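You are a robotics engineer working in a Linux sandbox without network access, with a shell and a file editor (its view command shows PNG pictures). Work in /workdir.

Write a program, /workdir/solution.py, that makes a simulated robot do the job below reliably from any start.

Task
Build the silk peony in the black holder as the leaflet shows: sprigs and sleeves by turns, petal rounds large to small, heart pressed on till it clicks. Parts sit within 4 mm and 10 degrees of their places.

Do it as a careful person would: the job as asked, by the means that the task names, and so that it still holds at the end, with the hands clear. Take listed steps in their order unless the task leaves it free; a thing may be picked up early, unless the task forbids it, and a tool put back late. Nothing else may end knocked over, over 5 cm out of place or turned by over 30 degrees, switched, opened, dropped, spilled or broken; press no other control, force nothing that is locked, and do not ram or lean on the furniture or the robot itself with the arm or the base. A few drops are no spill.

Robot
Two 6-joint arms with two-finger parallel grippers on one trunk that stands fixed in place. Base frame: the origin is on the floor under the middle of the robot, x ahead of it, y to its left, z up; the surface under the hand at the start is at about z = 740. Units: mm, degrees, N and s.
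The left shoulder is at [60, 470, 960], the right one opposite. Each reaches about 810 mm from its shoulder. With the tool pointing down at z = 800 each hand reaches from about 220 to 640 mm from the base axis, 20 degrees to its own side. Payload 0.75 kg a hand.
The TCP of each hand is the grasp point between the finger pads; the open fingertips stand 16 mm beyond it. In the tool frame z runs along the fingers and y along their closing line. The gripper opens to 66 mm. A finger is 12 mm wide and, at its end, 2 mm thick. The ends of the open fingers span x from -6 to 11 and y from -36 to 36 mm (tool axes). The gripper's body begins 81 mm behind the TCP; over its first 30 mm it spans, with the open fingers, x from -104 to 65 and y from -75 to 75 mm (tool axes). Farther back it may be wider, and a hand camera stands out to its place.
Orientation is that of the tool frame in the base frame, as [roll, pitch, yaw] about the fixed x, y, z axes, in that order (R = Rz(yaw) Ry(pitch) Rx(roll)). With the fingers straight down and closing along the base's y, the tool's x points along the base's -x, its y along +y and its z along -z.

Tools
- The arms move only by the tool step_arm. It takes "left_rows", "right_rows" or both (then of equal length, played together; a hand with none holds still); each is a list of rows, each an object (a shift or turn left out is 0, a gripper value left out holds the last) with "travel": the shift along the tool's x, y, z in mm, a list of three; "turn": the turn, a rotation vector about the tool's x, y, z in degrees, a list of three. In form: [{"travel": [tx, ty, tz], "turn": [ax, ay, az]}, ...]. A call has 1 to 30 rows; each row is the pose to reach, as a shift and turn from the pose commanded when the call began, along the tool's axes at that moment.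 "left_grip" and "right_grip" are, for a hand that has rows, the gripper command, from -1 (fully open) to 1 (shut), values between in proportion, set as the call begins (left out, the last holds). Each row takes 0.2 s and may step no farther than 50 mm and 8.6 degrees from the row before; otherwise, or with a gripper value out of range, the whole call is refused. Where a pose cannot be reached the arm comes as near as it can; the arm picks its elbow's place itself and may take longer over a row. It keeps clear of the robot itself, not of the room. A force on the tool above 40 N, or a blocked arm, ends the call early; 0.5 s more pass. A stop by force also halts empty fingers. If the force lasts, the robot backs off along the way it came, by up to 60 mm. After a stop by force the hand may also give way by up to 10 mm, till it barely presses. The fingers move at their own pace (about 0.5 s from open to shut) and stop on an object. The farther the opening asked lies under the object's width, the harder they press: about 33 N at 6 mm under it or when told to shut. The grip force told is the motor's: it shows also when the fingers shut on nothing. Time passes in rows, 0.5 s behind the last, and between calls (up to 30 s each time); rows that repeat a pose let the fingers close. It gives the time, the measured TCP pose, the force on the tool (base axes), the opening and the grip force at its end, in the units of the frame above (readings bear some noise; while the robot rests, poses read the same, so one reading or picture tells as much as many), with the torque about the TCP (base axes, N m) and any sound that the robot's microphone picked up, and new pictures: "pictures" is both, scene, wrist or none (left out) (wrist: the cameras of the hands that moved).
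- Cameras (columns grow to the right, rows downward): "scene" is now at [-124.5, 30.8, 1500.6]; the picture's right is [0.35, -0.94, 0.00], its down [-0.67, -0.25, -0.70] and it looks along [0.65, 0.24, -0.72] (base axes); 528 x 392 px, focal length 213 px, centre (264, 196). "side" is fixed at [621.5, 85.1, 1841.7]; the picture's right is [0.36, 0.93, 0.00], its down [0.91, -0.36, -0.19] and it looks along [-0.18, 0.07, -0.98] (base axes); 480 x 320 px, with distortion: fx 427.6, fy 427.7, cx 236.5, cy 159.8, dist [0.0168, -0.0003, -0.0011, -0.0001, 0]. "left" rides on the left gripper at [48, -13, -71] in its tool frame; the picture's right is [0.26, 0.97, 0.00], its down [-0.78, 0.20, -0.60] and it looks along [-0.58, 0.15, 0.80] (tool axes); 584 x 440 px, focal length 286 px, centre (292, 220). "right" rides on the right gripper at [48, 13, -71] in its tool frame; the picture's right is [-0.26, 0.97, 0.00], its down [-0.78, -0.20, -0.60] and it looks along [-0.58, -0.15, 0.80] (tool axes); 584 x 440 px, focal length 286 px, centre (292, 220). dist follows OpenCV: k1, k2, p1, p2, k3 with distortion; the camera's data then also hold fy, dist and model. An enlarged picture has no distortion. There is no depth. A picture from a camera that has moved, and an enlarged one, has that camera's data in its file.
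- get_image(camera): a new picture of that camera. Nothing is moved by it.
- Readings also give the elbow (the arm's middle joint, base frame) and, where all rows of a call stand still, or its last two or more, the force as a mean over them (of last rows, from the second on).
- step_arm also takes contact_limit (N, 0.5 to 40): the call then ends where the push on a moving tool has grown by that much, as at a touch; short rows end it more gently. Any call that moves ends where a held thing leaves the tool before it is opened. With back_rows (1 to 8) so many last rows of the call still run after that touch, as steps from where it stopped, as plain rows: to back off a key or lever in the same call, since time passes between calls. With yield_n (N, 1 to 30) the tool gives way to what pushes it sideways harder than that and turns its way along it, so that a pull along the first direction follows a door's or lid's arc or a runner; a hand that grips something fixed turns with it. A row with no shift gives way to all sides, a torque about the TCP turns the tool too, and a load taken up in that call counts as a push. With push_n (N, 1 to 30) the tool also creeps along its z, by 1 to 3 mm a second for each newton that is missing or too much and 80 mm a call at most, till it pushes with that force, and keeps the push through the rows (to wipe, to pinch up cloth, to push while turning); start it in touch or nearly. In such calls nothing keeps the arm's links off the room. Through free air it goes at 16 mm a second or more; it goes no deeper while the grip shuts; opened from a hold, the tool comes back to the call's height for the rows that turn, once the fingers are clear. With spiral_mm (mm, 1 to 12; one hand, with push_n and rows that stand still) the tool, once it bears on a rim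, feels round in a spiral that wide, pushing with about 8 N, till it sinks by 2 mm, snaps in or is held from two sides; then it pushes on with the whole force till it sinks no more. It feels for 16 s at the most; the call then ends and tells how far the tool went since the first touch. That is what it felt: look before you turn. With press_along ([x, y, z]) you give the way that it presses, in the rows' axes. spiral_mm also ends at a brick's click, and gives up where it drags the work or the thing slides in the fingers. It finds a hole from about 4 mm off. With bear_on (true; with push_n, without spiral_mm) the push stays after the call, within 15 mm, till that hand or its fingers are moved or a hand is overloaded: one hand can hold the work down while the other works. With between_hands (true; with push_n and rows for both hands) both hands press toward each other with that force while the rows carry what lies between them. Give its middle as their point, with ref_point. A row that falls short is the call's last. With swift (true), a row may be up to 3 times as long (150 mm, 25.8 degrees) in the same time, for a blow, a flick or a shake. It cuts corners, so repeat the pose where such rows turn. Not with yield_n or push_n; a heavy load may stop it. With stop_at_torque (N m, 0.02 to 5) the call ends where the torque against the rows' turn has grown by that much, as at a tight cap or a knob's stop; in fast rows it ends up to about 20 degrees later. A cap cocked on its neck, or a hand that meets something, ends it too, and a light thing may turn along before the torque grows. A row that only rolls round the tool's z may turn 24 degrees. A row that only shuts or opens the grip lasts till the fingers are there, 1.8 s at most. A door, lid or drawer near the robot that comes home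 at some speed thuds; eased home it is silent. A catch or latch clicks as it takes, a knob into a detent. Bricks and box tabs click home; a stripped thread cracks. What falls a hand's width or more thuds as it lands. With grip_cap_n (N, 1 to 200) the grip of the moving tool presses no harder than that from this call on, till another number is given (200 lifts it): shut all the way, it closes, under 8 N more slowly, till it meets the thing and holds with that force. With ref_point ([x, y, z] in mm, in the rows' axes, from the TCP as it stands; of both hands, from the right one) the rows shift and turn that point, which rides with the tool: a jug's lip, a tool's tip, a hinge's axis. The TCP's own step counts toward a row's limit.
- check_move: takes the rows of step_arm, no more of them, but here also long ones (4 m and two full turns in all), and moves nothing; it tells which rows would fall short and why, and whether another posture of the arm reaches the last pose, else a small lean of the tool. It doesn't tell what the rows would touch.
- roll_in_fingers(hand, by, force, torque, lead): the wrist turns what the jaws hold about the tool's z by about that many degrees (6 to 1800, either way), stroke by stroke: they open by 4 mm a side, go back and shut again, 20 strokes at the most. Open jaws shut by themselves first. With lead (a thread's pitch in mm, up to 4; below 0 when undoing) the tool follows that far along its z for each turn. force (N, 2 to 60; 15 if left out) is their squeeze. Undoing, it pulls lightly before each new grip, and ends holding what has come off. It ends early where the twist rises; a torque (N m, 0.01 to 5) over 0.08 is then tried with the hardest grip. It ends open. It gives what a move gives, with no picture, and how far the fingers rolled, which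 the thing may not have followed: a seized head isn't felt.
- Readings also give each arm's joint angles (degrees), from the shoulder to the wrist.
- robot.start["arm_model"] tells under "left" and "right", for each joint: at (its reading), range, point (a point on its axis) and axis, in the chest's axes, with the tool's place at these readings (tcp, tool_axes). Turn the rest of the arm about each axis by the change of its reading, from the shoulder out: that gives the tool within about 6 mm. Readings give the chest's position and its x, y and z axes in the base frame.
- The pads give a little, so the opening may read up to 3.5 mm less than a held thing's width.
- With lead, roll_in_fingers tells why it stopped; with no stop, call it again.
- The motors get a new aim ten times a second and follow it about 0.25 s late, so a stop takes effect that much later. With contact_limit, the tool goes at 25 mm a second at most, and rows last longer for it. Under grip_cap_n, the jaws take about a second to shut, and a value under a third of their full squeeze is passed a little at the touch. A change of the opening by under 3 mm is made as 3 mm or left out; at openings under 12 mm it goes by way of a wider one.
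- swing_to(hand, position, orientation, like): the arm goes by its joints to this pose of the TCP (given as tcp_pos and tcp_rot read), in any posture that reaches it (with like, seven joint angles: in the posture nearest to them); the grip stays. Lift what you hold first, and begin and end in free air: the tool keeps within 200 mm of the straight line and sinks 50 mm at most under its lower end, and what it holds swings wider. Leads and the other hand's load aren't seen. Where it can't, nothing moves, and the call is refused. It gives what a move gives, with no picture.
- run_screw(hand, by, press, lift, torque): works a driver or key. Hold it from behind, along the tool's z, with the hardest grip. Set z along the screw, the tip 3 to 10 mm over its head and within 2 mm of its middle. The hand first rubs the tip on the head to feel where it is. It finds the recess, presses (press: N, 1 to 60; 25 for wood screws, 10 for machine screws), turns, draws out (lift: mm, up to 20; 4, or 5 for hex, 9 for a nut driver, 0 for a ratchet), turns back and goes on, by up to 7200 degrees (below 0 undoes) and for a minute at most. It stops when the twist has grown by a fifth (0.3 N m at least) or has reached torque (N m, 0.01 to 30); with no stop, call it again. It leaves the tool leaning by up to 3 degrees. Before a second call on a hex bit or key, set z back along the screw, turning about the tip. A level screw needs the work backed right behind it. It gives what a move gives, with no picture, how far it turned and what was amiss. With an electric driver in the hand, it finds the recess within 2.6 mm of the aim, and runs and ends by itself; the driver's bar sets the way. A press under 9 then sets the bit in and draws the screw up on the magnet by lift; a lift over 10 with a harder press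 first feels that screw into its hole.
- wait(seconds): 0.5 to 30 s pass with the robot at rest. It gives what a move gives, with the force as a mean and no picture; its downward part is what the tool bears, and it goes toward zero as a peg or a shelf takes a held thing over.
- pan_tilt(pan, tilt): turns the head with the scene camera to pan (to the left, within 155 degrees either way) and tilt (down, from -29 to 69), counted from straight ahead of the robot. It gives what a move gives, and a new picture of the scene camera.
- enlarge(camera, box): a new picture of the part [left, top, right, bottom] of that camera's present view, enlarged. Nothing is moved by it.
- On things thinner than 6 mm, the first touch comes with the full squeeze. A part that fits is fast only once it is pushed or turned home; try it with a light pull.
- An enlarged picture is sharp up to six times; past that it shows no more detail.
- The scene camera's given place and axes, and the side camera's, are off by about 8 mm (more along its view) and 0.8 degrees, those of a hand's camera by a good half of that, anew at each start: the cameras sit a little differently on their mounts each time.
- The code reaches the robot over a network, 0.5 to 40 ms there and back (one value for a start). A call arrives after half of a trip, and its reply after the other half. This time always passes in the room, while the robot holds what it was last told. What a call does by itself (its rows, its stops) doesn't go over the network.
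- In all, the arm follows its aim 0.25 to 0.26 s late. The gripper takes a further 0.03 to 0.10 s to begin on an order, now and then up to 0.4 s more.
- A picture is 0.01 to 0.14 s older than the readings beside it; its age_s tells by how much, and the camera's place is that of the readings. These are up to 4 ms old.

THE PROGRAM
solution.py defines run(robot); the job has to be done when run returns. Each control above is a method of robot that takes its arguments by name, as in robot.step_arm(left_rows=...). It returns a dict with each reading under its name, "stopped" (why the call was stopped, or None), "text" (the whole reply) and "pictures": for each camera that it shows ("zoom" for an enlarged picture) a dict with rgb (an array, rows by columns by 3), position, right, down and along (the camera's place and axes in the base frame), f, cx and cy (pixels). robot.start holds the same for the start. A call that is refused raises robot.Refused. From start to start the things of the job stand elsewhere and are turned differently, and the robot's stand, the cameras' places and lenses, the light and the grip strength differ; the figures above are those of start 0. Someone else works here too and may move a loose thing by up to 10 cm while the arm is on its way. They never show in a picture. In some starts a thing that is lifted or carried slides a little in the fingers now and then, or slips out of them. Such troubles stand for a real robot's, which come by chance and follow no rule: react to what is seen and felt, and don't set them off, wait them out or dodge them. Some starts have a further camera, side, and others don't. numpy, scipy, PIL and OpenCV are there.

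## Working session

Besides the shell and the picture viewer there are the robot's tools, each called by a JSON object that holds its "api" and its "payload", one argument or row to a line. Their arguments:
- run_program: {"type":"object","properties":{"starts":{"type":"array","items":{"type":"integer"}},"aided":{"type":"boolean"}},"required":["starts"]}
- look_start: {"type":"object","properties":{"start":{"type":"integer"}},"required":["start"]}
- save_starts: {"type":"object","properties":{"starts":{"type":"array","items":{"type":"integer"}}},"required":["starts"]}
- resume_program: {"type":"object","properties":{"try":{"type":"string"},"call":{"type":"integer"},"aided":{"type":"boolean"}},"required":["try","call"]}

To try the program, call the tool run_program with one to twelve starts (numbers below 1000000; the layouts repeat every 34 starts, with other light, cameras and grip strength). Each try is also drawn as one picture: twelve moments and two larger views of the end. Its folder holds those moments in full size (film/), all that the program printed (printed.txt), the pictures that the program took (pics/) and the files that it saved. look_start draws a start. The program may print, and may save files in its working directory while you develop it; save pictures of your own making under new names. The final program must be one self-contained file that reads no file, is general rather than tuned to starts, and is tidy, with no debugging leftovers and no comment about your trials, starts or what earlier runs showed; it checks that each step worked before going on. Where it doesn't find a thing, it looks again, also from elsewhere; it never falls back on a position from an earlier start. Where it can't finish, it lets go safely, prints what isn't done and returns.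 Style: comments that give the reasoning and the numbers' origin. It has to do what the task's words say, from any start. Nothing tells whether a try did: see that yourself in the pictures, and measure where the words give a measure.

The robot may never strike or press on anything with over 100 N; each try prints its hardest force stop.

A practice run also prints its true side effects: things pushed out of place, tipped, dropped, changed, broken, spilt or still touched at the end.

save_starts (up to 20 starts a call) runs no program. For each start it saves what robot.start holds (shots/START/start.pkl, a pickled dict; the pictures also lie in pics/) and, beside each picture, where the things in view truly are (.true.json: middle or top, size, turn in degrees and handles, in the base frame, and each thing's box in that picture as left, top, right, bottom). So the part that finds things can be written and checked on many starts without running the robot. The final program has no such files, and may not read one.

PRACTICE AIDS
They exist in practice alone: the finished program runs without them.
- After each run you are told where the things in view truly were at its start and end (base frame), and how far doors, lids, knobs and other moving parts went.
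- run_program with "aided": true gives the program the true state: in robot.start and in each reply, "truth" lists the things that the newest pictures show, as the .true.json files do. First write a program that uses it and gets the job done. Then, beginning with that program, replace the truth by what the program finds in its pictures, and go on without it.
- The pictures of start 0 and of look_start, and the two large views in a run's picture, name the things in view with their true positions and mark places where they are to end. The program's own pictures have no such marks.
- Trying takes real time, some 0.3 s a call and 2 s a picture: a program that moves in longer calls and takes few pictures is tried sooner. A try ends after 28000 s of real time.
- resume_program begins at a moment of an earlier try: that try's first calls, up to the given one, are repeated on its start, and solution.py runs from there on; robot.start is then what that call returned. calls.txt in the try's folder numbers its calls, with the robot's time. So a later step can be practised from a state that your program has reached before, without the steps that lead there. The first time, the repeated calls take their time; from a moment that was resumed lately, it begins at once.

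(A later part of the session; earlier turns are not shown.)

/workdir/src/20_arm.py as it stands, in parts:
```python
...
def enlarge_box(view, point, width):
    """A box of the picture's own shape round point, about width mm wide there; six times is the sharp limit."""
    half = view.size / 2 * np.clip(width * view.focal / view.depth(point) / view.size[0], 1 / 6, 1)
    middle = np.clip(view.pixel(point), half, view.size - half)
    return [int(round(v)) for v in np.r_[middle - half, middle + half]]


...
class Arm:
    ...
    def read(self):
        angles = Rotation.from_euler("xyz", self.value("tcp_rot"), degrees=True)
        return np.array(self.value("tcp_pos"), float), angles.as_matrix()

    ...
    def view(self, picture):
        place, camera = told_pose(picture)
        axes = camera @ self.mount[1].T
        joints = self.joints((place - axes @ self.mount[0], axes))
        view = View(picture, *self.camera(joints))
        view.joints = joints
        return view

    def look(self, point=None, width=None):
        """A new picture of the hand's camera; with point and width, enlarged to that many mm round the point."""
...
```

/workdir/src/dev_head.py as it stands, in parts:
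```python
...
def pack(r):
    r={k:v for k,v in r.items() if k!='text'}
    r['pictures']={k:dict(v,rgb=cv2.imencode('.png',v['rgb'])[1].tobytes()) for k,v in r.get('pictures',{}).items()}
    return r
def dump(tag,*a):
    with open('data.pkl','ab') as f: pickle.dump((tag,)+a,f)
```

View /workdir/view/a.png

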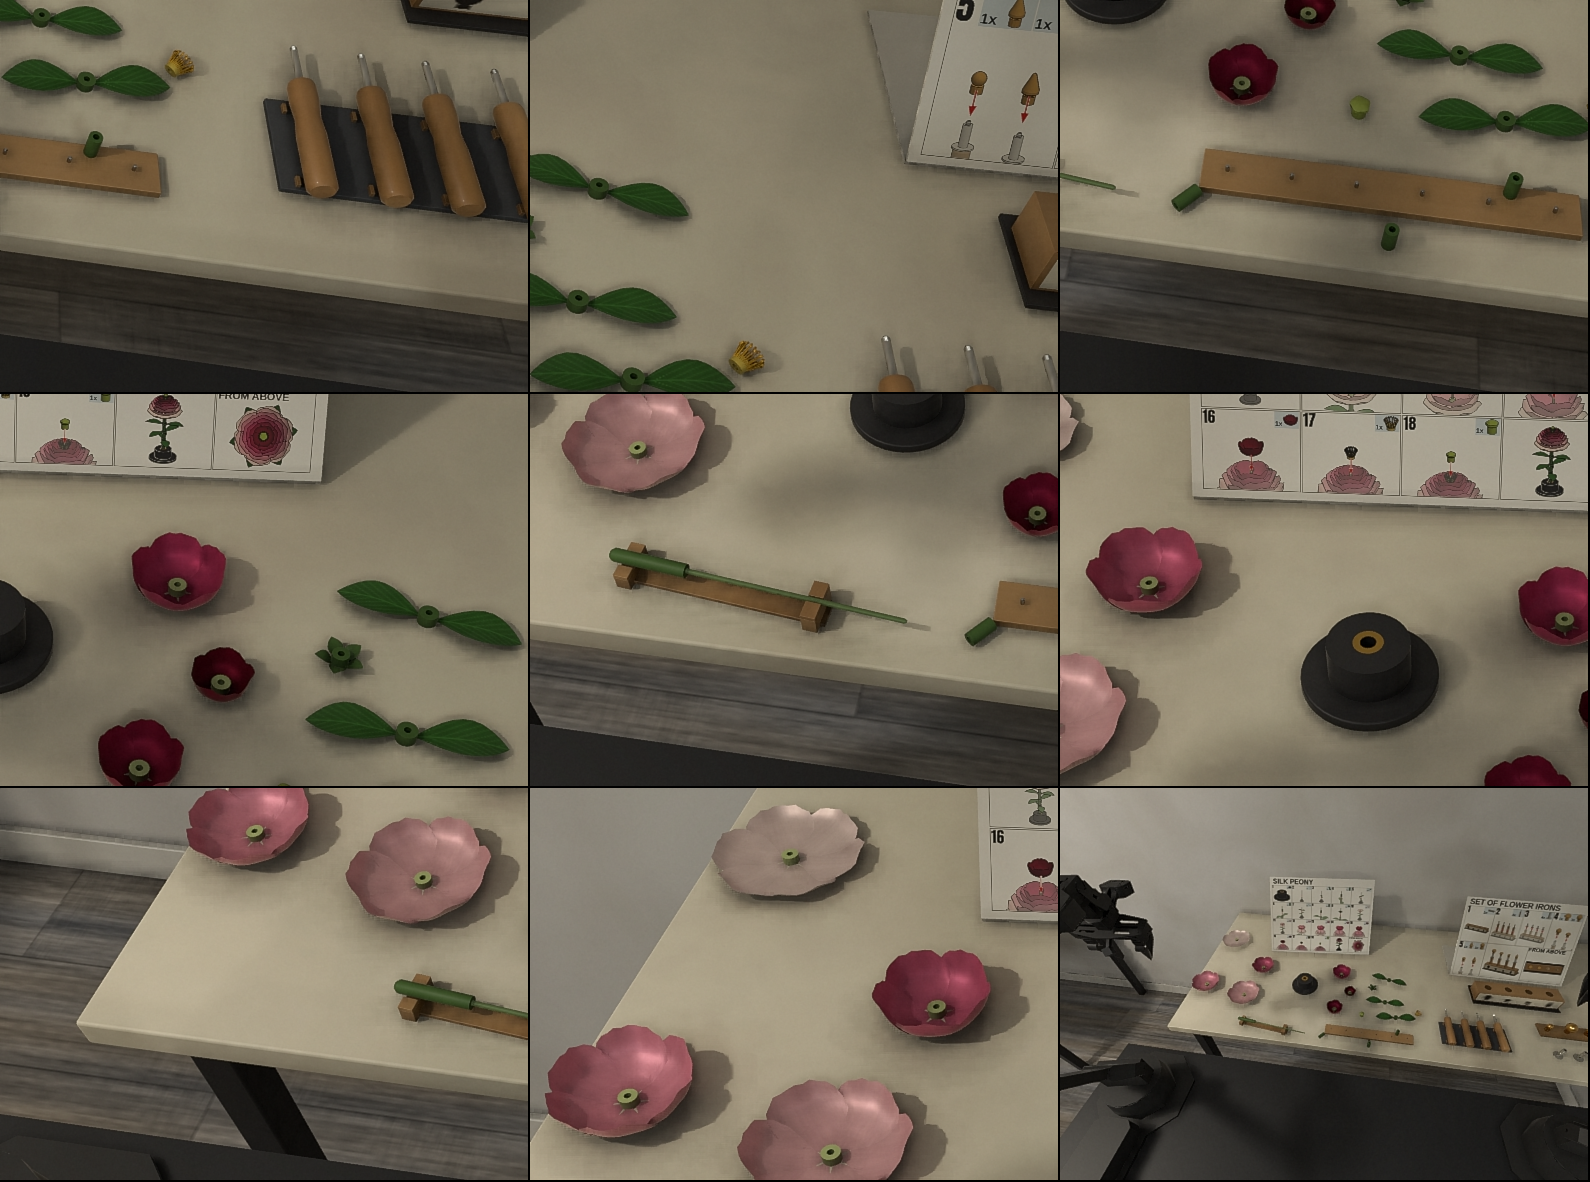

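View /workdir/view/b.png

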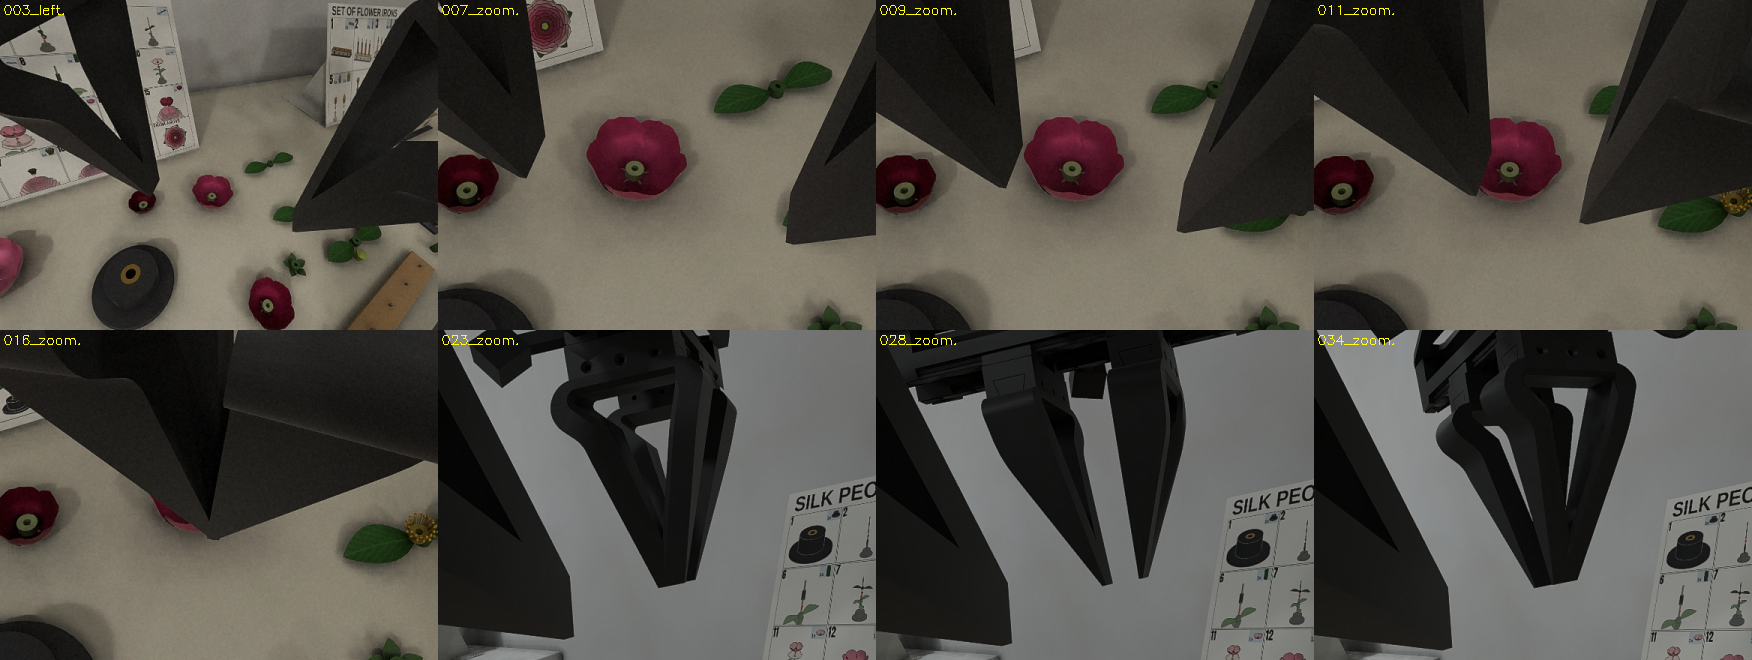

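```bash
cd /workdir; ls . src dev tools runs | head -120; cat src/10_base.py; cat src/20_arm.py; cat src/dev_head.py
```

```text
.:
dev
pics
runs
shots
solution.py
src
start0
tools
view

dev:
calfit.py
calfit2.py
e1.py
e10.py
e11.py
e12.py
e13.py
e2.py
e3.py
e4.py
e5.py
e6.py
e7.py
e8.py
e9.py
kin.py
lib0.py
lib1.py
lib2.py
lib3.py

runs:
002_start1
004_start0
005_start0
006_start0
007_start0
008_start0
008_start1
009_start0
010_start1
011_start1
012_start0
012_start1
012_start2
013_start1
014_start1
015_start1
016_start1
017_start1
018_start1
019_start1
020_start1
021_start1
022_start0
022_start1
022_start21
022_start30
022_start5
022_start9

src:
10_base.py
20_arm.py
dev_head.py

tools:
b.sh
b2.sh
data.py
mont.py
plot.py
truth.py
import itertools

import cv2
import numpy as np
from scipy import ndimage
from scipy.optimize import least_squares
from scipy.spatial.transform import Rotation

TABLE = 740.0
UP = np.array([0.0, 0.0, 1.0])


class Trouble(Exception):
    """A step that could not be done; the text says which and why."""


# ------------------------------------------------------------------ geometry

def turn(vector):
    """Rotation matrix (or matrices) of a rotation vector in degrees."""
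    return Rotation.from_rotvec(np.array(vector, float), degrees=True).as_matrix()


def turn_of(matrix):
    return Rotation.from_matrix(matrix).as_rotvec(degrees=True)


def norm(vector):
    return np.linalg.norm(vector, axis=-1)


def unit(vector):
    return np.asarray(vector, float) / norm(vector)[..., None]


def heading(azimuth):
    return np.array([np.cos(np.radians(azimuth)), np.sin(np.radians(azimuth)), 0.0])


def azimuth_of(vector):
    return np.degrees(np.arctan2(vector[1], vector[0]))


def wrap(angle, period=360.0):
    return (angle + period / 2) % period - period / 2


def at_height(point, z):
    return np.array([point[0], point[1], z], float)


def lean(yaw, tilt):
    """Tool axes with the fingers down and leaning toward the azimuth yaw, the hand camera behind them."""
    return turn([0, 0, yaw]) @ turn([0, -tilt, 0]) @ np.diag([-1.0, 1.0, -1.0])


# ---------------------------------------------------------------- kinematics
# Link lengths and joint ranges are those of robot.start["arm_model"]; the third of its seven joints is locked.

SHOULDER = {"left": np.array([60.0, 470.0, 960.0]), "right": np.array([60.0, -470.0, 960.0])}
MIRROR = {"left": -1.0, "right": 1.0}
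UPPER_ARM = np.array([60.0, 0.0, 300.0])
FOREARM, HAND = 300.0, 200.0
FLANGE = np.array([[0, 0, 1.0], [0, 1, 0], [-1, 0, 0]])
# The elbow is straight at 11 degrees; 22 costs only 3 mm of reach and leaves room to correct.
JOINT_LOW = np.array([-165.0, -95.0, 22.0, -160.0, -100.0, -160.0])
JOINT_HIGH = np.array([165.0, 67.0, 160.0, 160.0, 120.0, 160.0])


def about(axis, angle):
    """Rotation matrices about a coordinate axis, for an array of angles."""
    cos, sin = np.cos(np.radians(angle)), np.sin(np.radians(angle))
    i, j = (axis + 1) % 3, (axis + 2) % 3
    matrix = np.zeros(np.shape(angle) + (3, 3))
    matrix[..., axis, axis] = 1
    matrix[..., i, i] = matrix[..., j, j] = cos
    matrix[..., i, j], matrix[..., j, i] = -sin, sin
    return matrix


def forward(side, joints):
    """TCP, tool axes, wrist and elbow for one set of joint angles or for an array of them."""
    q, mirror = np.moveaxis(np.asarray(joints, float), -1, 0), MIRROR[side]
    axes = about(2, mirror * q[0]) @ about(1, q[1])
    elbow = SHOULDER[side] + axes @ UPPER_ARM
    axes = axes @ about(1, q[2] - 90)
    wrist = elbow + FOREARM * axes[..., 0]
    axes = axes @ about(0, mirror * q[3]) @ about(1, q[4]) @ about(0, mirror * q[5])
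    return wrist + HAND * axes[..., 0], axes @ FLANGE, wrist, elbow


def inverse(side, tcp, axes, near=None):
    """Joint angles, elbow up; the wrist is bent down unless near asks otherwise. Too far gives a straight elbow."""
    mirror, upper = MIRROR[side], norm(UPPER_ARM)
    wrist = tcp - HAND * axes[:, 2] - SHOULDER[side]
    waist = azimuth_of(wrist)
    bend = np.arccos(np.clip((wrist @ wrist - upper ** 2 - FOREARM ** 2) / (2 * upper * FOREARM), -1, 1))
    kink = np.arctan2(UPPER_ARM[0], UPPER_ARM[2])
    inner = np.arctan2(FOREARM * np.sin(bend), upper + FOREARM * np.cos(bend))
    shoulder = np.degrees(np.arctan2(norm(wrist[:2]), wrist[2]) - inner - kink)
    elbow = np.degrees(bend + kink)
    rest = (about(2, waist) @ about(1, shoulder + elbow - 90)).T @ axes @ FLANGE.T
    roll, pitch, spin = np.degrees([np.arctan2(rest[1, 0], -rest[2, 0]), np.arccos(np.clip(rest[0, 0], -1, 1)),
                                    np.arctan2(rest[0, 1], rest[0, 2])])
    plain = np.array([mirror * waist, shoulder, elbow, mirror * roll, pitch, mirror * spin])
    flipped = np.r_[plain[:3], wrap(plain[3] + 180), -pitch, wrap(plain[5] + 180)]
    if near is not None and norm(flipped - near) < norm(plain - near):
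        return flipped
    return plain


# ------------------------------------------------------------------ pictures

class View:
    """A picture with the best known place of its camera."""

    def __init__(self, picture, place, axes):
        self.rgb, self.focal = picture["rgb"], picture["f"]
        self.centre = np.array([picture["cx"], picture["cy"]]) - 0.5     # pixel middles count from 0
        self.place, self.axes = place, axes
        self.size = np.array(self.rgb.shape[1::-1])

    def depth(self, points):
        return (points - self.place) @ self.axes[:, 2]

    def pixel(self, points):
        local = (np.asarray(points, float) - self.place) @ self.axes
        return self.centre + self.focal * local[..., :2] / np.maximum(local[..., 2:], 1.0)

    def ray(self, pixel):
        flat = (np.asarray(pixel, float) - self.centre) / self.focal
        return unit(np.concatenate([flat, np.ones_like(flat[..., :1])], -1) @ self.axes.T)

    def on_level(self, pixel, z):
        ray = self.ray(pixel)
        return self.place + ray * ((z - self.place[2]) / ray[..., 2:])

    def shows(self, points, margin=0):
        pixel = self.pixel(points)
        return ((pixel >= margin) & (pixel <= self.size - 1 - margin)).all(-1)


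def told_pose(picture):
    axes = np.array([picture["right"], picture["down"], picture["along"]], float).T
    return np.array(picture["position"], float), Rotation.from_matrix(axes).as_matrix()


def enlarge_box(view, point, width):
    """A box of the picture's own shape round point, about width mm wide there; six times is the sharp limit."""
    half = view.size / 2 * np.clip(width * view.focal / view.depth(point) / view.size[0], 1 / 6, 1)
    middle = np.clip(view.pixel(point), half, view.size - half)
    return [int(round(v)) for v in np.r_[middle - half, middle + half]]


# ---------------------------------------------------------------------- arms

def true_chain(side, joints, errors):
    """forward() with the arm's errors: six joint offsets, then the shift and the turn of its foot."""
    tcp, axes, wrist, elbow = forward(side, joints + errors[:6])
    foot, shoulder = turn(errors[9:12]), SHOULDER[side]
    tcp, wrist, elbow = ((point - shoulder) @ foot.T + shoulder + errors[6:9] for point in (tcp, wrist, elbow))
    return tcp, foot @ axes, wrist, elbow


class Arm:
    """One arm. Poses in and out are true ones; errors (see calibrate) leads from the readings to them."""

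    def __init__(self, robot, side):
        self.robot, self.side, self.reply = robot, side, robot.start
        self.errors = np.zeros(18)          # 12 for true_chain, then the shift and turn of the camera on the hand
        self.command = self.read()          # rows count from the commanded pose, so it is followed here
        self.load = np.zeros((0, 4))        # spheres round what the hand holds
        tcp, axes = self.command
        place, camera = told_pose(robot.start["pictures"][side])
        self.mount = axes.T @ (place - tcp), axes.T @ camera

    def value(self, name):
        return self.reply[f"{self.side}_{name}"]

    def read(self):
        angles = Rotation.from_euler("xyz", self.value("tcp_rot"), degrees=True)
        return np.array(self.value("tcp_pos"), float), angles.as_matrix()

    def joints(self, pose=None):
        """Joint angles of a read pose, which is told more finely than the angles are."""
        return inverse(self.side, *(pose or self.read()), np.delete(self.value("joint angles"), 2))

    def pose(self):
        return true_chain(self.side, self.joints(), self.errors)[:2]

    def point(self, offset):
        tcp, axes = self.pose()
        return tcp + axes @ offset

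    def opening(self):
        return self.value("gripper_width")

    def solve(self, tcp, axes):
        """The joint readings for a true pose; None if it is out of reach or the wrist would be nearly straight."""
        foot, shoulder = turn(self.errors[9:12]), SHOULDER[self.side]
        tcp = foot.T @ (tcp - self.errors[6:9] - shoulder) + shoulder
        joints = inverse(self.side, tcp, foot.T @ axes) - self.errors[:6]
        return joints if (joints > JOINT_LOW).all() and (joints < JOINT_HIGH).all() and joints[4] > 12 else None

    def camera(self, joints, errors=None):
        errors = self.errors if errors is None else errors
        tcp, axes = true_chain(self.side, joints, errors)[:2]
        return tcp + axes @ (self.mount[0] + errors[12:15]), axes @ turn(errors[15:18]) @ self.mount[1]

    def view(self, picture):
        place, camera = told_pose(picture)
        axes = camera @ self.mount[1].T
        joints = self.joints((place - axes @ self.mount[0], axes))
        view = View(picture, *self.camera(joints))
        view.joints = joints
        return view

    def look(self, point=None, width=None):
        """A new picture of the hand's camera; with point and width, enlarged to that many mm round the point."""
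        if point is None:
            self.reply = self.robot.get_image(camera=self.side)
            return self.view(self.reply["pictures"][self.side])
        whole = View(self.robot.start["pictures"][self.side], *self.camera(self.joints()))
        self.reply = self.robot.enlarge(camera=self.side, box=enlarge_box(whole, point, width))
        return self.view(self.reply["pictures"]["zoom"])

    def play(self, poses, grip=None, **options):
        """Command these read poses, one a row. False if the robot stopped on the way."""
        for first in range(0, len(poses), 30):
            tcp, axes = self.command
            options[f"{self.side}_rows"] = [{"travel": (axes.T @ (p - tcp)).tolist(), "turn": turn_of(axes.T @ a).tolist()}
                                            for p, a in poses[first:first + 30]]
            if grip is not None:
                options[f"{self.side}_grip"] = grip
            self.reply = self.robot.step_arm(**options)
            if self.reply["stopped"]:
                self.command = self.read()
                return False
            self.command = poses[first:first + 30][-1]
        return True

    def follow(self, corners, pace=40):
        """Go straight in joint space through the corners, at most pace mm and 7 degrees a row, easing in and out."""
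        corners = np.array([self.joints(self.command), *corners])
        fine = np.concatenate([np.linspace(a, b, 40) for a, b in zip(corners, corners[1:])])
        tcp, axes = forward(self.side, fine)[:2]
        steps = np.maximum(norm(np.diff(tcp, axis=0)) / pace, norm(turn_of(axes[:-1].transpose(0, 2, 1) @ axes[1:])) / 7)
        along = np.r_[0, np.cumsum(steps)]
        speeds = np.r_[0.3, 0.6, np.ones(int(max(0, np.ceil(along[-1] - 1.9)))), 0.6, 0.3, 0.1]
        marks = np.cumsum(speeds) / speeds.sum() * along[-1]
        rows = np.stack([np.interp(marks, along, column) for column in fine.T], -1)
        return self.play(list(zip(*forward(self.side, rows)[:2])))

    def shift(self, travel, rotation=(0, 0, 0), pace=10, **options):
        """Move the command by a shift and a turn (base axes), never to where the elbow would be straight."""
        tcp, axes = self.command
        travel, rotation = np.asarray(travel, float), np.asarray(rotation, float)
        count = int(max(1, np.ceil(norm(travel) / pace), np.ceil(norm(rotation) / 5)))
        poses = []
        for part in np.arange(1, count + 1) / count:
            place, turned = tcp + travel * part, turn(rotation * part) @ axes
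            wrist = place - HAND * turned[:, 2] - SHOULDER[self.side]
            poses.append((place - unit(wrist) * max(0, norm(wrist) - 605), turned))
        return self.play(poses, **options)

    def set_opening(self, width, **options):
        return self.play([self.command], grip=1 - width / 33, **options)


import pickle, time
np.set_printoptions(precision=2, suppress=True, linewidth=200)
def log(*a):
    with open('log.txt','a') as f: f.write(' '.join(str(x) for x in a)+'\n')
def pack(r):
    r={k:v for k,v in r.items() if k!='text'}
    r['pictures']={k:dict(v,rgb=cv2.imencode('.png',v['rgb'])[1].tobytes()) for k,v in r.get('pictures',{}).items()}
    return r
def dump(tag,*a):
    with open('data.pkl','ab') as f: pickle.dump((tag,)+a,f)
```

```bash
cd /workdir; cat dev/e13.py; cat tools/b2.sh tools/data.py tools/truth.py tools/mont.py
```

```text
def park(arm):
    p=np.array([290,-520*MIRROR[arm.side],1080.]); R=lean(-10*MIRROR[arm.side],10)
    arm.reply=arm.robot.swing_to(hand=arm.side,position=p.tolist(),orientation=Rotation.from_matrix(R).as_euler('xyz',degrees=True).tolist()); arm.command=(p,R)
def study_poses(arm,marks,count):
    found=[]
    sight=arm.mount[1]@unit([0,-.25,1])
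    for mark,swing,tilt,cant,dist in itertools.product(marks,(-70,-35,0,35,70),(-20,-5,10),(-18,0,18),(210,330)):
        axes=lean(azimuth_of(mark-SHOULDER[arm.side])+swing,tilt)@turn([cant,0,0])
        tcp=mark-axes@(sight*dist+arm.mount[0])
        q=arm.solve(tcp,axes)
        hull=tcp+np.array([[0,0,16],[-104,0,-90],[0,75,-90],[0,-75,-90],[0,0,-230]])@axes.T
        if q is not None and 30<q[2]<140 and abs(q[3])<70 and q[4]>25 and hull[:,0].max()<570 and hull[:,2].min()>815 and tcp[0]>260 and (axes@sight)[2]<-.8: found.append(q)
    found=np.array(found); scaled=found/found.std(0); chosen=[0]
    while len(chosen)<count: chosen.append(norm(scaled[:,None]-scaled[chosen]).min(1).argmax())
    left=list(found[chosen]); out=[arm.joints()]
    while left: out.append(left.pop(int(np.argmin(norm(np.array(left)-out[-1])))))
    log(len(found)); return out[1:]
def run(robot):
    L,R=Arm(robot,'left'),Arm(robot,'right')
    dump('start',pack(robot.start))
    park(L); park(R)
    r=robot.pan_tilt(pan=8,tilt=47); dump('scene',pack(r))
    T={(t['name'],tuple(t['centre'])):t for t in r['truth']+robot.start['truth']}
    pic=r['pictures']['scene']; v=View(pic,*told_pose(pic))
    for y in (-290,-20,230,480):
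      for x in (360,640):
        r=robot.enlarge(camera='scene',box=enlarge_box(v,np.array([x,y,745.]),400)); dump('tile',pack(r))
    marks=[at_height(t['centre'],747) for t in T.values() if t['name'] in('petal round','stem holder')]
    for arm in (L,R):
        for q in study_poses(arm,marks,13):
            ok=arm.follow([q]); w=arm.look(); dump(arm.side,pack(arm.reply)); log(arm.side,ok,q,arm.joints()-q)
        p=np.array([290,-520*MIRROR[arm.side],1080.]); arm.follow([arm.solve(p,lean(-10*MIRROR[arm.side],10))])
cd /workdir; cat src/10_base.py src/20_arm.py src/dev_head.py "$@" > solution.py
import pickle, cv2, numpy as np
def load(folder):
    out=[]
    with open(f'/workdir/runs/{folder}/data.pkl','rb') as f:
        while True:
            try: rec=pickle.load(f)
            except EOFError: break
            for r in rec:
                if isinstance(r,dict) and 'pictures' in r:
                    for v in r['pictures'].values(): v['rgb']=cv2.imdecode(np.frombuffer(v['rgb'],np.uint8),1)
            out.append(rec)
    return out
def sheet(ims,cols,path='/workdir/view/a.png',scale=1):
    ims=[cv2.resize(np.ascontiguousarray(i if i.ndim==3 else np.dstack([i]*3)),None,fx=scale,fy=scale,interpolation=cv2.INTER_AREA if scale<1 else cv2.INTER_LINEAR) for i in ims]
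    h=max(i.shape[0] for i in ims)+2; w=max(i.shape[1] for i in ims)+2
    M=np.zeros(((len(ims)+cols-1)//cols*h,cols*w,3),np.uint8)
    for k,i in enumerate(ims): M[k//cols*h:k//cols*h+i.shape[0],k%cols*w:k%cols*w+i.shape[1]]=i
    cv2.imwrite(path,M[...,::-1])
import json, glob
def things(s):
    out={}
    for f in glob.glob(f'/workdir/shots/{s}/pics/*.true.json'):
        for t in json.load(open(f))['things']:
            out[(t['name'],tuple(t['centre']))]=t
    return [out[k] for k in sorted(out)]
import sys, cv2, numpy as np
# usage: mont.py out cols scale files...
out, cols, sc = sys.argv[1], int(sys.argv[2]), float(sys.argv[3])
ims=[]
for f in sys.argv[4:]:
    rot=f.endswith('@')
    im=cv2.imread(f.rstrip('@'))
    if rot: im=im[::-1,::-1].copy()
    im=cv2.resize(im,None,fx=sc,fy=sc,interpolation=cv2.INTER_AREA if sc<1 else cv2.INTER_CUBIC)
    cv2.putText(im,f.split('/')[-1][:-4],(3,14),0,0.45,(0,255,255),1)
    ims.append(im)
h=max(i.shape[0] for i in ims); w=max(i.shape[1] for i in ims)
rows=(len(ims)+cols-1)//cols
M=np.zeros((rows*h,cols*w,3),np.uint8)
for k,i in enumerate(ims):
    M[k//cols*h:k//cols*h+i.shape[0],k%cols*w:k%cols*w+i.shape[1]]=i
cv2.imwrite(out,M)
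```

```bash
cd /workdir; python3 - <<'E'
import re
s=open('src/20_arm.py').read()
s=s.replace('''            self.reply = self.robot.get_image(camera=self.side)
            return self.view(self.reply["pictures"][self.side])
''','''            return self.view(self.robot.get_image(camera=self.side)["pictures"][self.side])
''')
s=s.replace('''        self.reply = self.robot.enlarge(camera=self.side, box=enlarge_box(whole, point, width))
        return self.view(self.reply["pictures"]["zoom"])
''','''        return self.view(self.robot.enlarge(camera=self.side, box=enlarge_box(whole, point, width))["pictures"]["zoom"])
''')
open('src/20_arm.py','w').write(s)
s=open('dev/e13.py').read()
s=s.replace("w=arm.look(); dump(arm.side,pack(arm.reply));","dump(arm.side,pack(robot.get_image(camera=arm.side)),pack(arm.reply));")
open('dev/e13.py','w').write(s)
E
sh tools/b2.sh dev/e13.py; cat dev/lib3.py | head -150; cat dev/calfit2.py | head -80
```

```text
LOG=[]
def log(*a):
    LOG.append(' '.join(str(x) for x in a)); open('log.txt','a').write(LOG[-1]+'\n')
CAL1=np.array([.45,-.37,-.46,-2.79,2.4,-1.85, 5.69,-2.58,-2.29,.09,.47,-.44, -2.01,1.36,9.0,.23,.43,1.14])
class Hand:
    def __init__(s,robot,hand,cal=None):
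        s.robot,s.hand=robot,hand; s.r=robot.start; s.cal=np.zeros(18) if cal is None else np.array(cal)
        s.cp,s.cR=s.read()
    def read(s): return np.array(s.r[s.hand+'_tcp_pos']),rot(s.r[s.hand+'_tcp_rot'])
    def q(s): return np.array(s.r[s.hand+'_joint angles'])[[0,1,3,4,5,6]]
    def F(s): return np.array(s.r[s.hand+'_wrist_force'])
    def w(s): return s.r[s.hand+'_gripper_width']
    def true(s):
        q=ik(s.hand,*s.read(),s.q()); p,R=fk(s.hand,q+s.cal[:6]); B=ex(s.cal[9:12])
        return SH[s.hand]+B@(p-SH[s.hand])+s.cal[6:9],B@R
    def solve(s,p,R,near=None):
        B=ex(s.cal[9:12]); q=ik(s.hand,B.T@(np.asarray(p,float)-s.cal[6:9]-SH[s.hand])+SH[s.hand],B.T@R,s.q() if near is None else near)
        if q is None: return None
        q=q-s.cal[:6]
        return q if (q>LO+1).all() and (q<HI-1).all() and q[2]>15 else None
    def swing(s,p,R,near=None):
        q=s.solve(p,R,near); assert q is not None,(p,R)
        P,Q=fk(s.hand,q)
        s.r=s.robot.swing_to(hand=s.hand,position=P.tolist(),orientation=rpy(Q).tolist(),like=np.insert(q,2,0).tolist())
        s.cp,s.cR=P,Q
    def rows(s,poses,grip=None,**k):
        while poses:
            now,poses=poses[:30],poses[30:]
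            k[s.hand+'_rows']=[{'travel':(s.cR.T@(p-s.cp)).tolist(),'turn':rv(s.cR.T@R).tolist()} for p,R in now]
            if grip is not None: k[s.hand+'_grip']=grip
            s.r=s.robot.step_arm(**k); s.cp,s.cR=now[-1]
            if s.r['stopped']:
                log('STOP',s.r['stopped']); s.cp,s.cR=s.read(); return False
        return True
    def travel(s,p,R,near=None,step=30,**k):
        q=s.solve(p,R,near); assert q is not None,(p,R)
        u=ik(s.hand,s.cp,s.cR,s.q())
        P=[fk(s.hand,u+(q-u)*t) for t in np.linspace(0,1,11)]
        n=int(max(1,np.ceil(10*max(max(np.linalg.norm(a[0]-b[0])/step,np.linalg.norm(rv(a[1].T@b[1]))/7) for a,b in zip(P,P[1:])))))
        P=[fk(s.hand,u+(q-u)*i/n) for i in range(1,n+1)]
        log('travel',u,q,'lowest',min(p[2] for p,R in P))
        return s.rows(P+[P[-1]],**k)
    def shift(s,d,w=(0,0,0),step=10,hold=1,**k):
        d=np.array(d,float); w=np.array(w,float); n=int(max(1,np.ceil(np.linalg.norm(d)/step),np.ceil(np.linalg.norm(w)/6)))
        P=[(s.cp+d*i/n,ex(w*i/n)@s.cR) for i in range(1,n+1)]
        return s.rows(P+[P[-1]]*hold,**k)
    def to(s,p,R=None,**k):
        p0,R0=s.true()
        return s.shift(np.asarray(p,float)-p0,(0,0,0) if R is None else rv(R@R0.T),**k)
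    def grip(s,g,n=1,**k): return s.rows([(s.cp,s.cR)]*n,grip=g,**k)
    def show(s,tag,p=None,R=None):
        P,Q=s.true(); log(tag,'t',s.r['time'],'true',P,'' if p is None else P-p,'' if R is None else rv(Q@R.T),'F',s.F(),'w',s.w(),s.r[s.hand+'_grip_force'],'cmd-read',s.cp-s.read()[0])
    def cam(s,c):
        p,R=s.read(); P,Q=s.true()
        Rc=np.array([c['right'],c['down'],c['along']]).T
        Rc=Q@ex(s.cal[15:18])@R.T@Rc
        return dict(c,position=P+Q@(R.T@(c['position']-p)+s.cal[12:15]),right=Rc[:,0],down=Rc[:,1],along=Rc[:,2])
def zoom(robot,cam,c,P,w):
    u,v=proj(c,P); H,W=c['rgb'].shape[:2]; h=w*H/W
    u=np.clip(u,w/2,W-w/2); v=np.clip(v,h/2,H-h/2)
    return robot.enlarge(camera=cam,box=[int(u-w/2),int(v-h/2),int(u+w/2),int(v+h/2)])['pictures']['zoom']
def look_at(hand,target,az,el,dist):
    "tool pose whose camera is dist from target, looking along azimuth az, el degrees below level; camera on top"
    a=ex([0,0,az])@ex([0,el,0]); along=a[:,0]; 
    sg=1 if hand=='right' else -1
    C=np.array([[-.26*sg,.97,0],[-.78,-.2*sg,-.6],[-.58,-.15*sg,.8]]).T; C=Rot.from_matrix(C).as_matrix()
    W=np.array([a[:,1],a[:,2],a[:,0]]).T
    R=W@C.T
    return np.asarray(target)-along*dist-R@[48,13*sg,-71],R
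def tru(r,name): return [t for t in r.get('truth',[]) if t['name']==name]
def side(robot,P,w=200):
    c=robot.get_image(camera='right')['pictures']['right']; return zoom(robot,'right',c,P,w)
def glide(L,off,pts,tol=.5,tag='',more=4,**k):
    "bring tool point off through pts"
    E=[]
    for i,p in enumerate(pts):
        for it in range(more if i==len(pts)-1 else 1):
            P,Q=L.true(); e=p-(P+Q@off)
            if it and np.linalg.norm(e[:2])<tol and e[2]>-tol: break
            if it: e[2]=min(e[2],0)
            L.shift(e,step=4,hold=0,**k); P,Q=L.true(); E.append(P+Q@off-p)
    log(tag,' '.join(str(np.round(e,1)) for e in E))
def pick(L,hub,top,tilt,opening,yaw=0,low=None,pic=True):
    "hub: xy and z of the floor; returns tool coords of hub bottom"
    az=azim('left',hub)+yaw; R=down(az,tilt)
    corner=np.array([5.5,0,16]); out=ex([0,0,az])[:,0]
    c=hub+[0,0,1.0 if low is None else low]-out*3
    L.grip(1-opening/33)
    L.travel(c-R@corner+[0,0,70]-out*10,R)
    L.to(c-R@corner+[0,0,40]-out*8,R)
    glide(L,corner,[c+[0,0,z]-out*z*.2 for z in (28,18,11,6,3,1,0)],tag='pick')
    L.show('at')
    L.grip(1,n=1,pictures='wrist',grip_cap_n=12); L.show('shut')
    P,Q=L.true(); off=Q.T@(hub-P)
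    zoom(L.robot,'left',L.cam(L.r['pictures']['left']),hub+[0,0,top],140)
    L.shift([0,0,70],step=15,pictures='wrist'); P,Q=L.true(); L.show('lifted')
    zoom(L.robot,'left',L.cam(L.r['pictures']['left']),P+Q@off+[0,0,top],140)
    return off
exec(open('/workdir/dev/calfit.py').read().split("if __name__")[0])
for s in (0,1):
    log,LM,obs=load('008',s)
    for hand in ('left',):
      O=[o for o in obs if log[o[0]][0]==hand]
      I=sorted({o[0] for o in O})
      def campose(r):
          c=r['pictures'][hand]; return c['position'],Rot.from_matrix(np.array([c['right'],c['down'],c['along']]).T).as_matrix()
      M=np.array([np.r_[rot(r[hand+'_tcp_rot']).T@(campose(r)[0]-r[hand+'_tcp_pos']),rv(rot(r[hand+'_tcp_rot']).T@campose(r)[1])] for h,u,r in log if h==hand])
      if s==0: print(np.c_[M[:14]-M.mean(0),np.array([u for h,u,r in log[:14]])])
      m=M.mean(0); tc=m[:3]; Rc=ex(m[3:])
      for src in ('tcp','cam'):
        if src=='tcp': rd={i:(np.array(log[i][2][hand+'_tcp_pos']),rot(log[i][2][hand+'_tcp_rot'])) for i in I}
        else: rd={i:(campose(log[i][2])[0]-campose(log[i][2])[1]@Rc.T@tc,campose(log[i][2])[1]@Rc.T) for i in I}
        Q={i:ik(hand,*rd[i],log[i][1]) for i in I}
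        def res(x,mode):
            dq,dt,dr,k,bl,base,dl=x[:6],x[6:9],x[9:12],x[12:18],x[18:24],x[24:30],x[30:].reshape(-1,3)
            cams={}
            for i in I:
                q=Q[i]+dq+k*Q[i]/100*('s' in mode)
                p,R=fk(hand,q)
                if 'B' in mode: p=SH[hand]+ex(base[3:])@(p-SH[hand])+base[:3]; R=ex(base[3:])@R
                cams[i]=(p+R@(tc+dt),R@ex(dr)@Rc)
            out=[]
            for i,k_,h in O:
                d=cams[i][1].T@(LM[k_]+dl[k_]-cams[i][0]); out.append(285.9*d[:2]/d[2]+[292,220]-h)
            return np.r_[np.ravel(out),x[:30]*.02,dl.ravel()*.5]
        for mode in ('B','Bs'):
            f=least_squares(res,np.zeros(30+LM.size),args=(mode,),loss='soft_l1',f_scale=.5); x=f.x
            e=np.linalg.norm(f.fun[:2*len(O)].reshape(-1,2),axis=1)
            print(f'{src}  {mode:4s} med {np.median(e):.2f} p90 {np.percentile(e,90):.2f} dq',x[:6],'dt',x[6:9],'dr',x[9:12],'k',x[12:18],x[24:30])
```

{"api": "run_program", "payload": {
  "starts": [1],
  "aided": true
}}

```text
start 1: the program ran to its end; ended at 84 s after 65 calls; force stops 0; side effects: none; picture: runs/023_start1/film.png
truly, at the start (base frame, mm): stem holder middle [510.0, 136.0, 760.0], turned -111.0 degrees; flower stem middle [344.0, 223.0, 757.0], turned 177.0 degrees; leaf sprig middle [451.0, -192.0, 746.0], turned -89.0 degrees; stem sleeve middle [413.0, 84.0, 751.0], turned -35.0 degrees; leaf sprig middle [516.0, -160.0, 746.0], turned 98.0 degrees; stem sleeve middle [451.0, -75.0, 751.0], turned 2.0 degrees; leaf sprig middle [621.0, -186.0, 746.0], turned -88.0 degrees; stem sleeve middle [395.0, -293.0, 751.0], turned -55.0 degrees; calyx middle [470.0, -295.0, 746.0], turned -174.0 degrees; petal round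 middle [704.0, 463.0, 747.0], turned -134.0 degrees; petal round middle [473.0, 309.0, 751.0], turned -87.0 degrees; petal round middle [516.0, 472.0, 754.0], turned -66.0 degrees; petal round middle [614.0, 268.0, 754.0], turned -10.0 degrees; petal round middle [641.0, -38.0, 753.0], turned 52.0 degrees; petal round middle [445.0, 6.0, 752.0], turned -20.0 degrees; petal round middle [527.0, 14.0, 750.0], turned 42.0 degrees
truly, at the end (base frame, mm): stem holder middle [510.0, 136.0, 760.0], turned -111.0 degrees; flower stem middle [344.0, 223.0, 757.0], turned 177.0 degrees; leaf sprig middle [451.0, -192.0, 746.0], turned -89.0 degrees; stem sleeve middle [413.0, 84.0, 751.0], turned -35.0 degrees; leaf sprig middle [516.0, -160.0, 746.0], turned 98.0 degrees; stem sleeve middle [451.0, -75.0, 751.0], turned 2.0 degrees; leaf sprig middle [621.0, -186.0, 746.0], turned -88.0 degrees; stem sleeve middle [395.0, -293.0, 751.0], turned -55.0 degrees; calyx middle [470.0, -295.0, 746.0], turned -174.0 degrees; petal round middle [704.0, 463.0, 747.0], turned -134.0 degrees; petal round middle [473.0, 309.0, 751.0], turned -87.0 degrees; petal round middle [516.0, 472.0, 754.0], turned -66.0 degrees; petal round middle [614.0, 268.0, 754.0], turned -10.0 degrees; petal round middle [641.0, -38.0, 753.0], turned 52.0 degrees; petal round middle [445.0, 6.0, 752.0], turned -20.0 degrees; petal round middle [527.0, 14.0, 750.0], turned 42.0 degrees
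```

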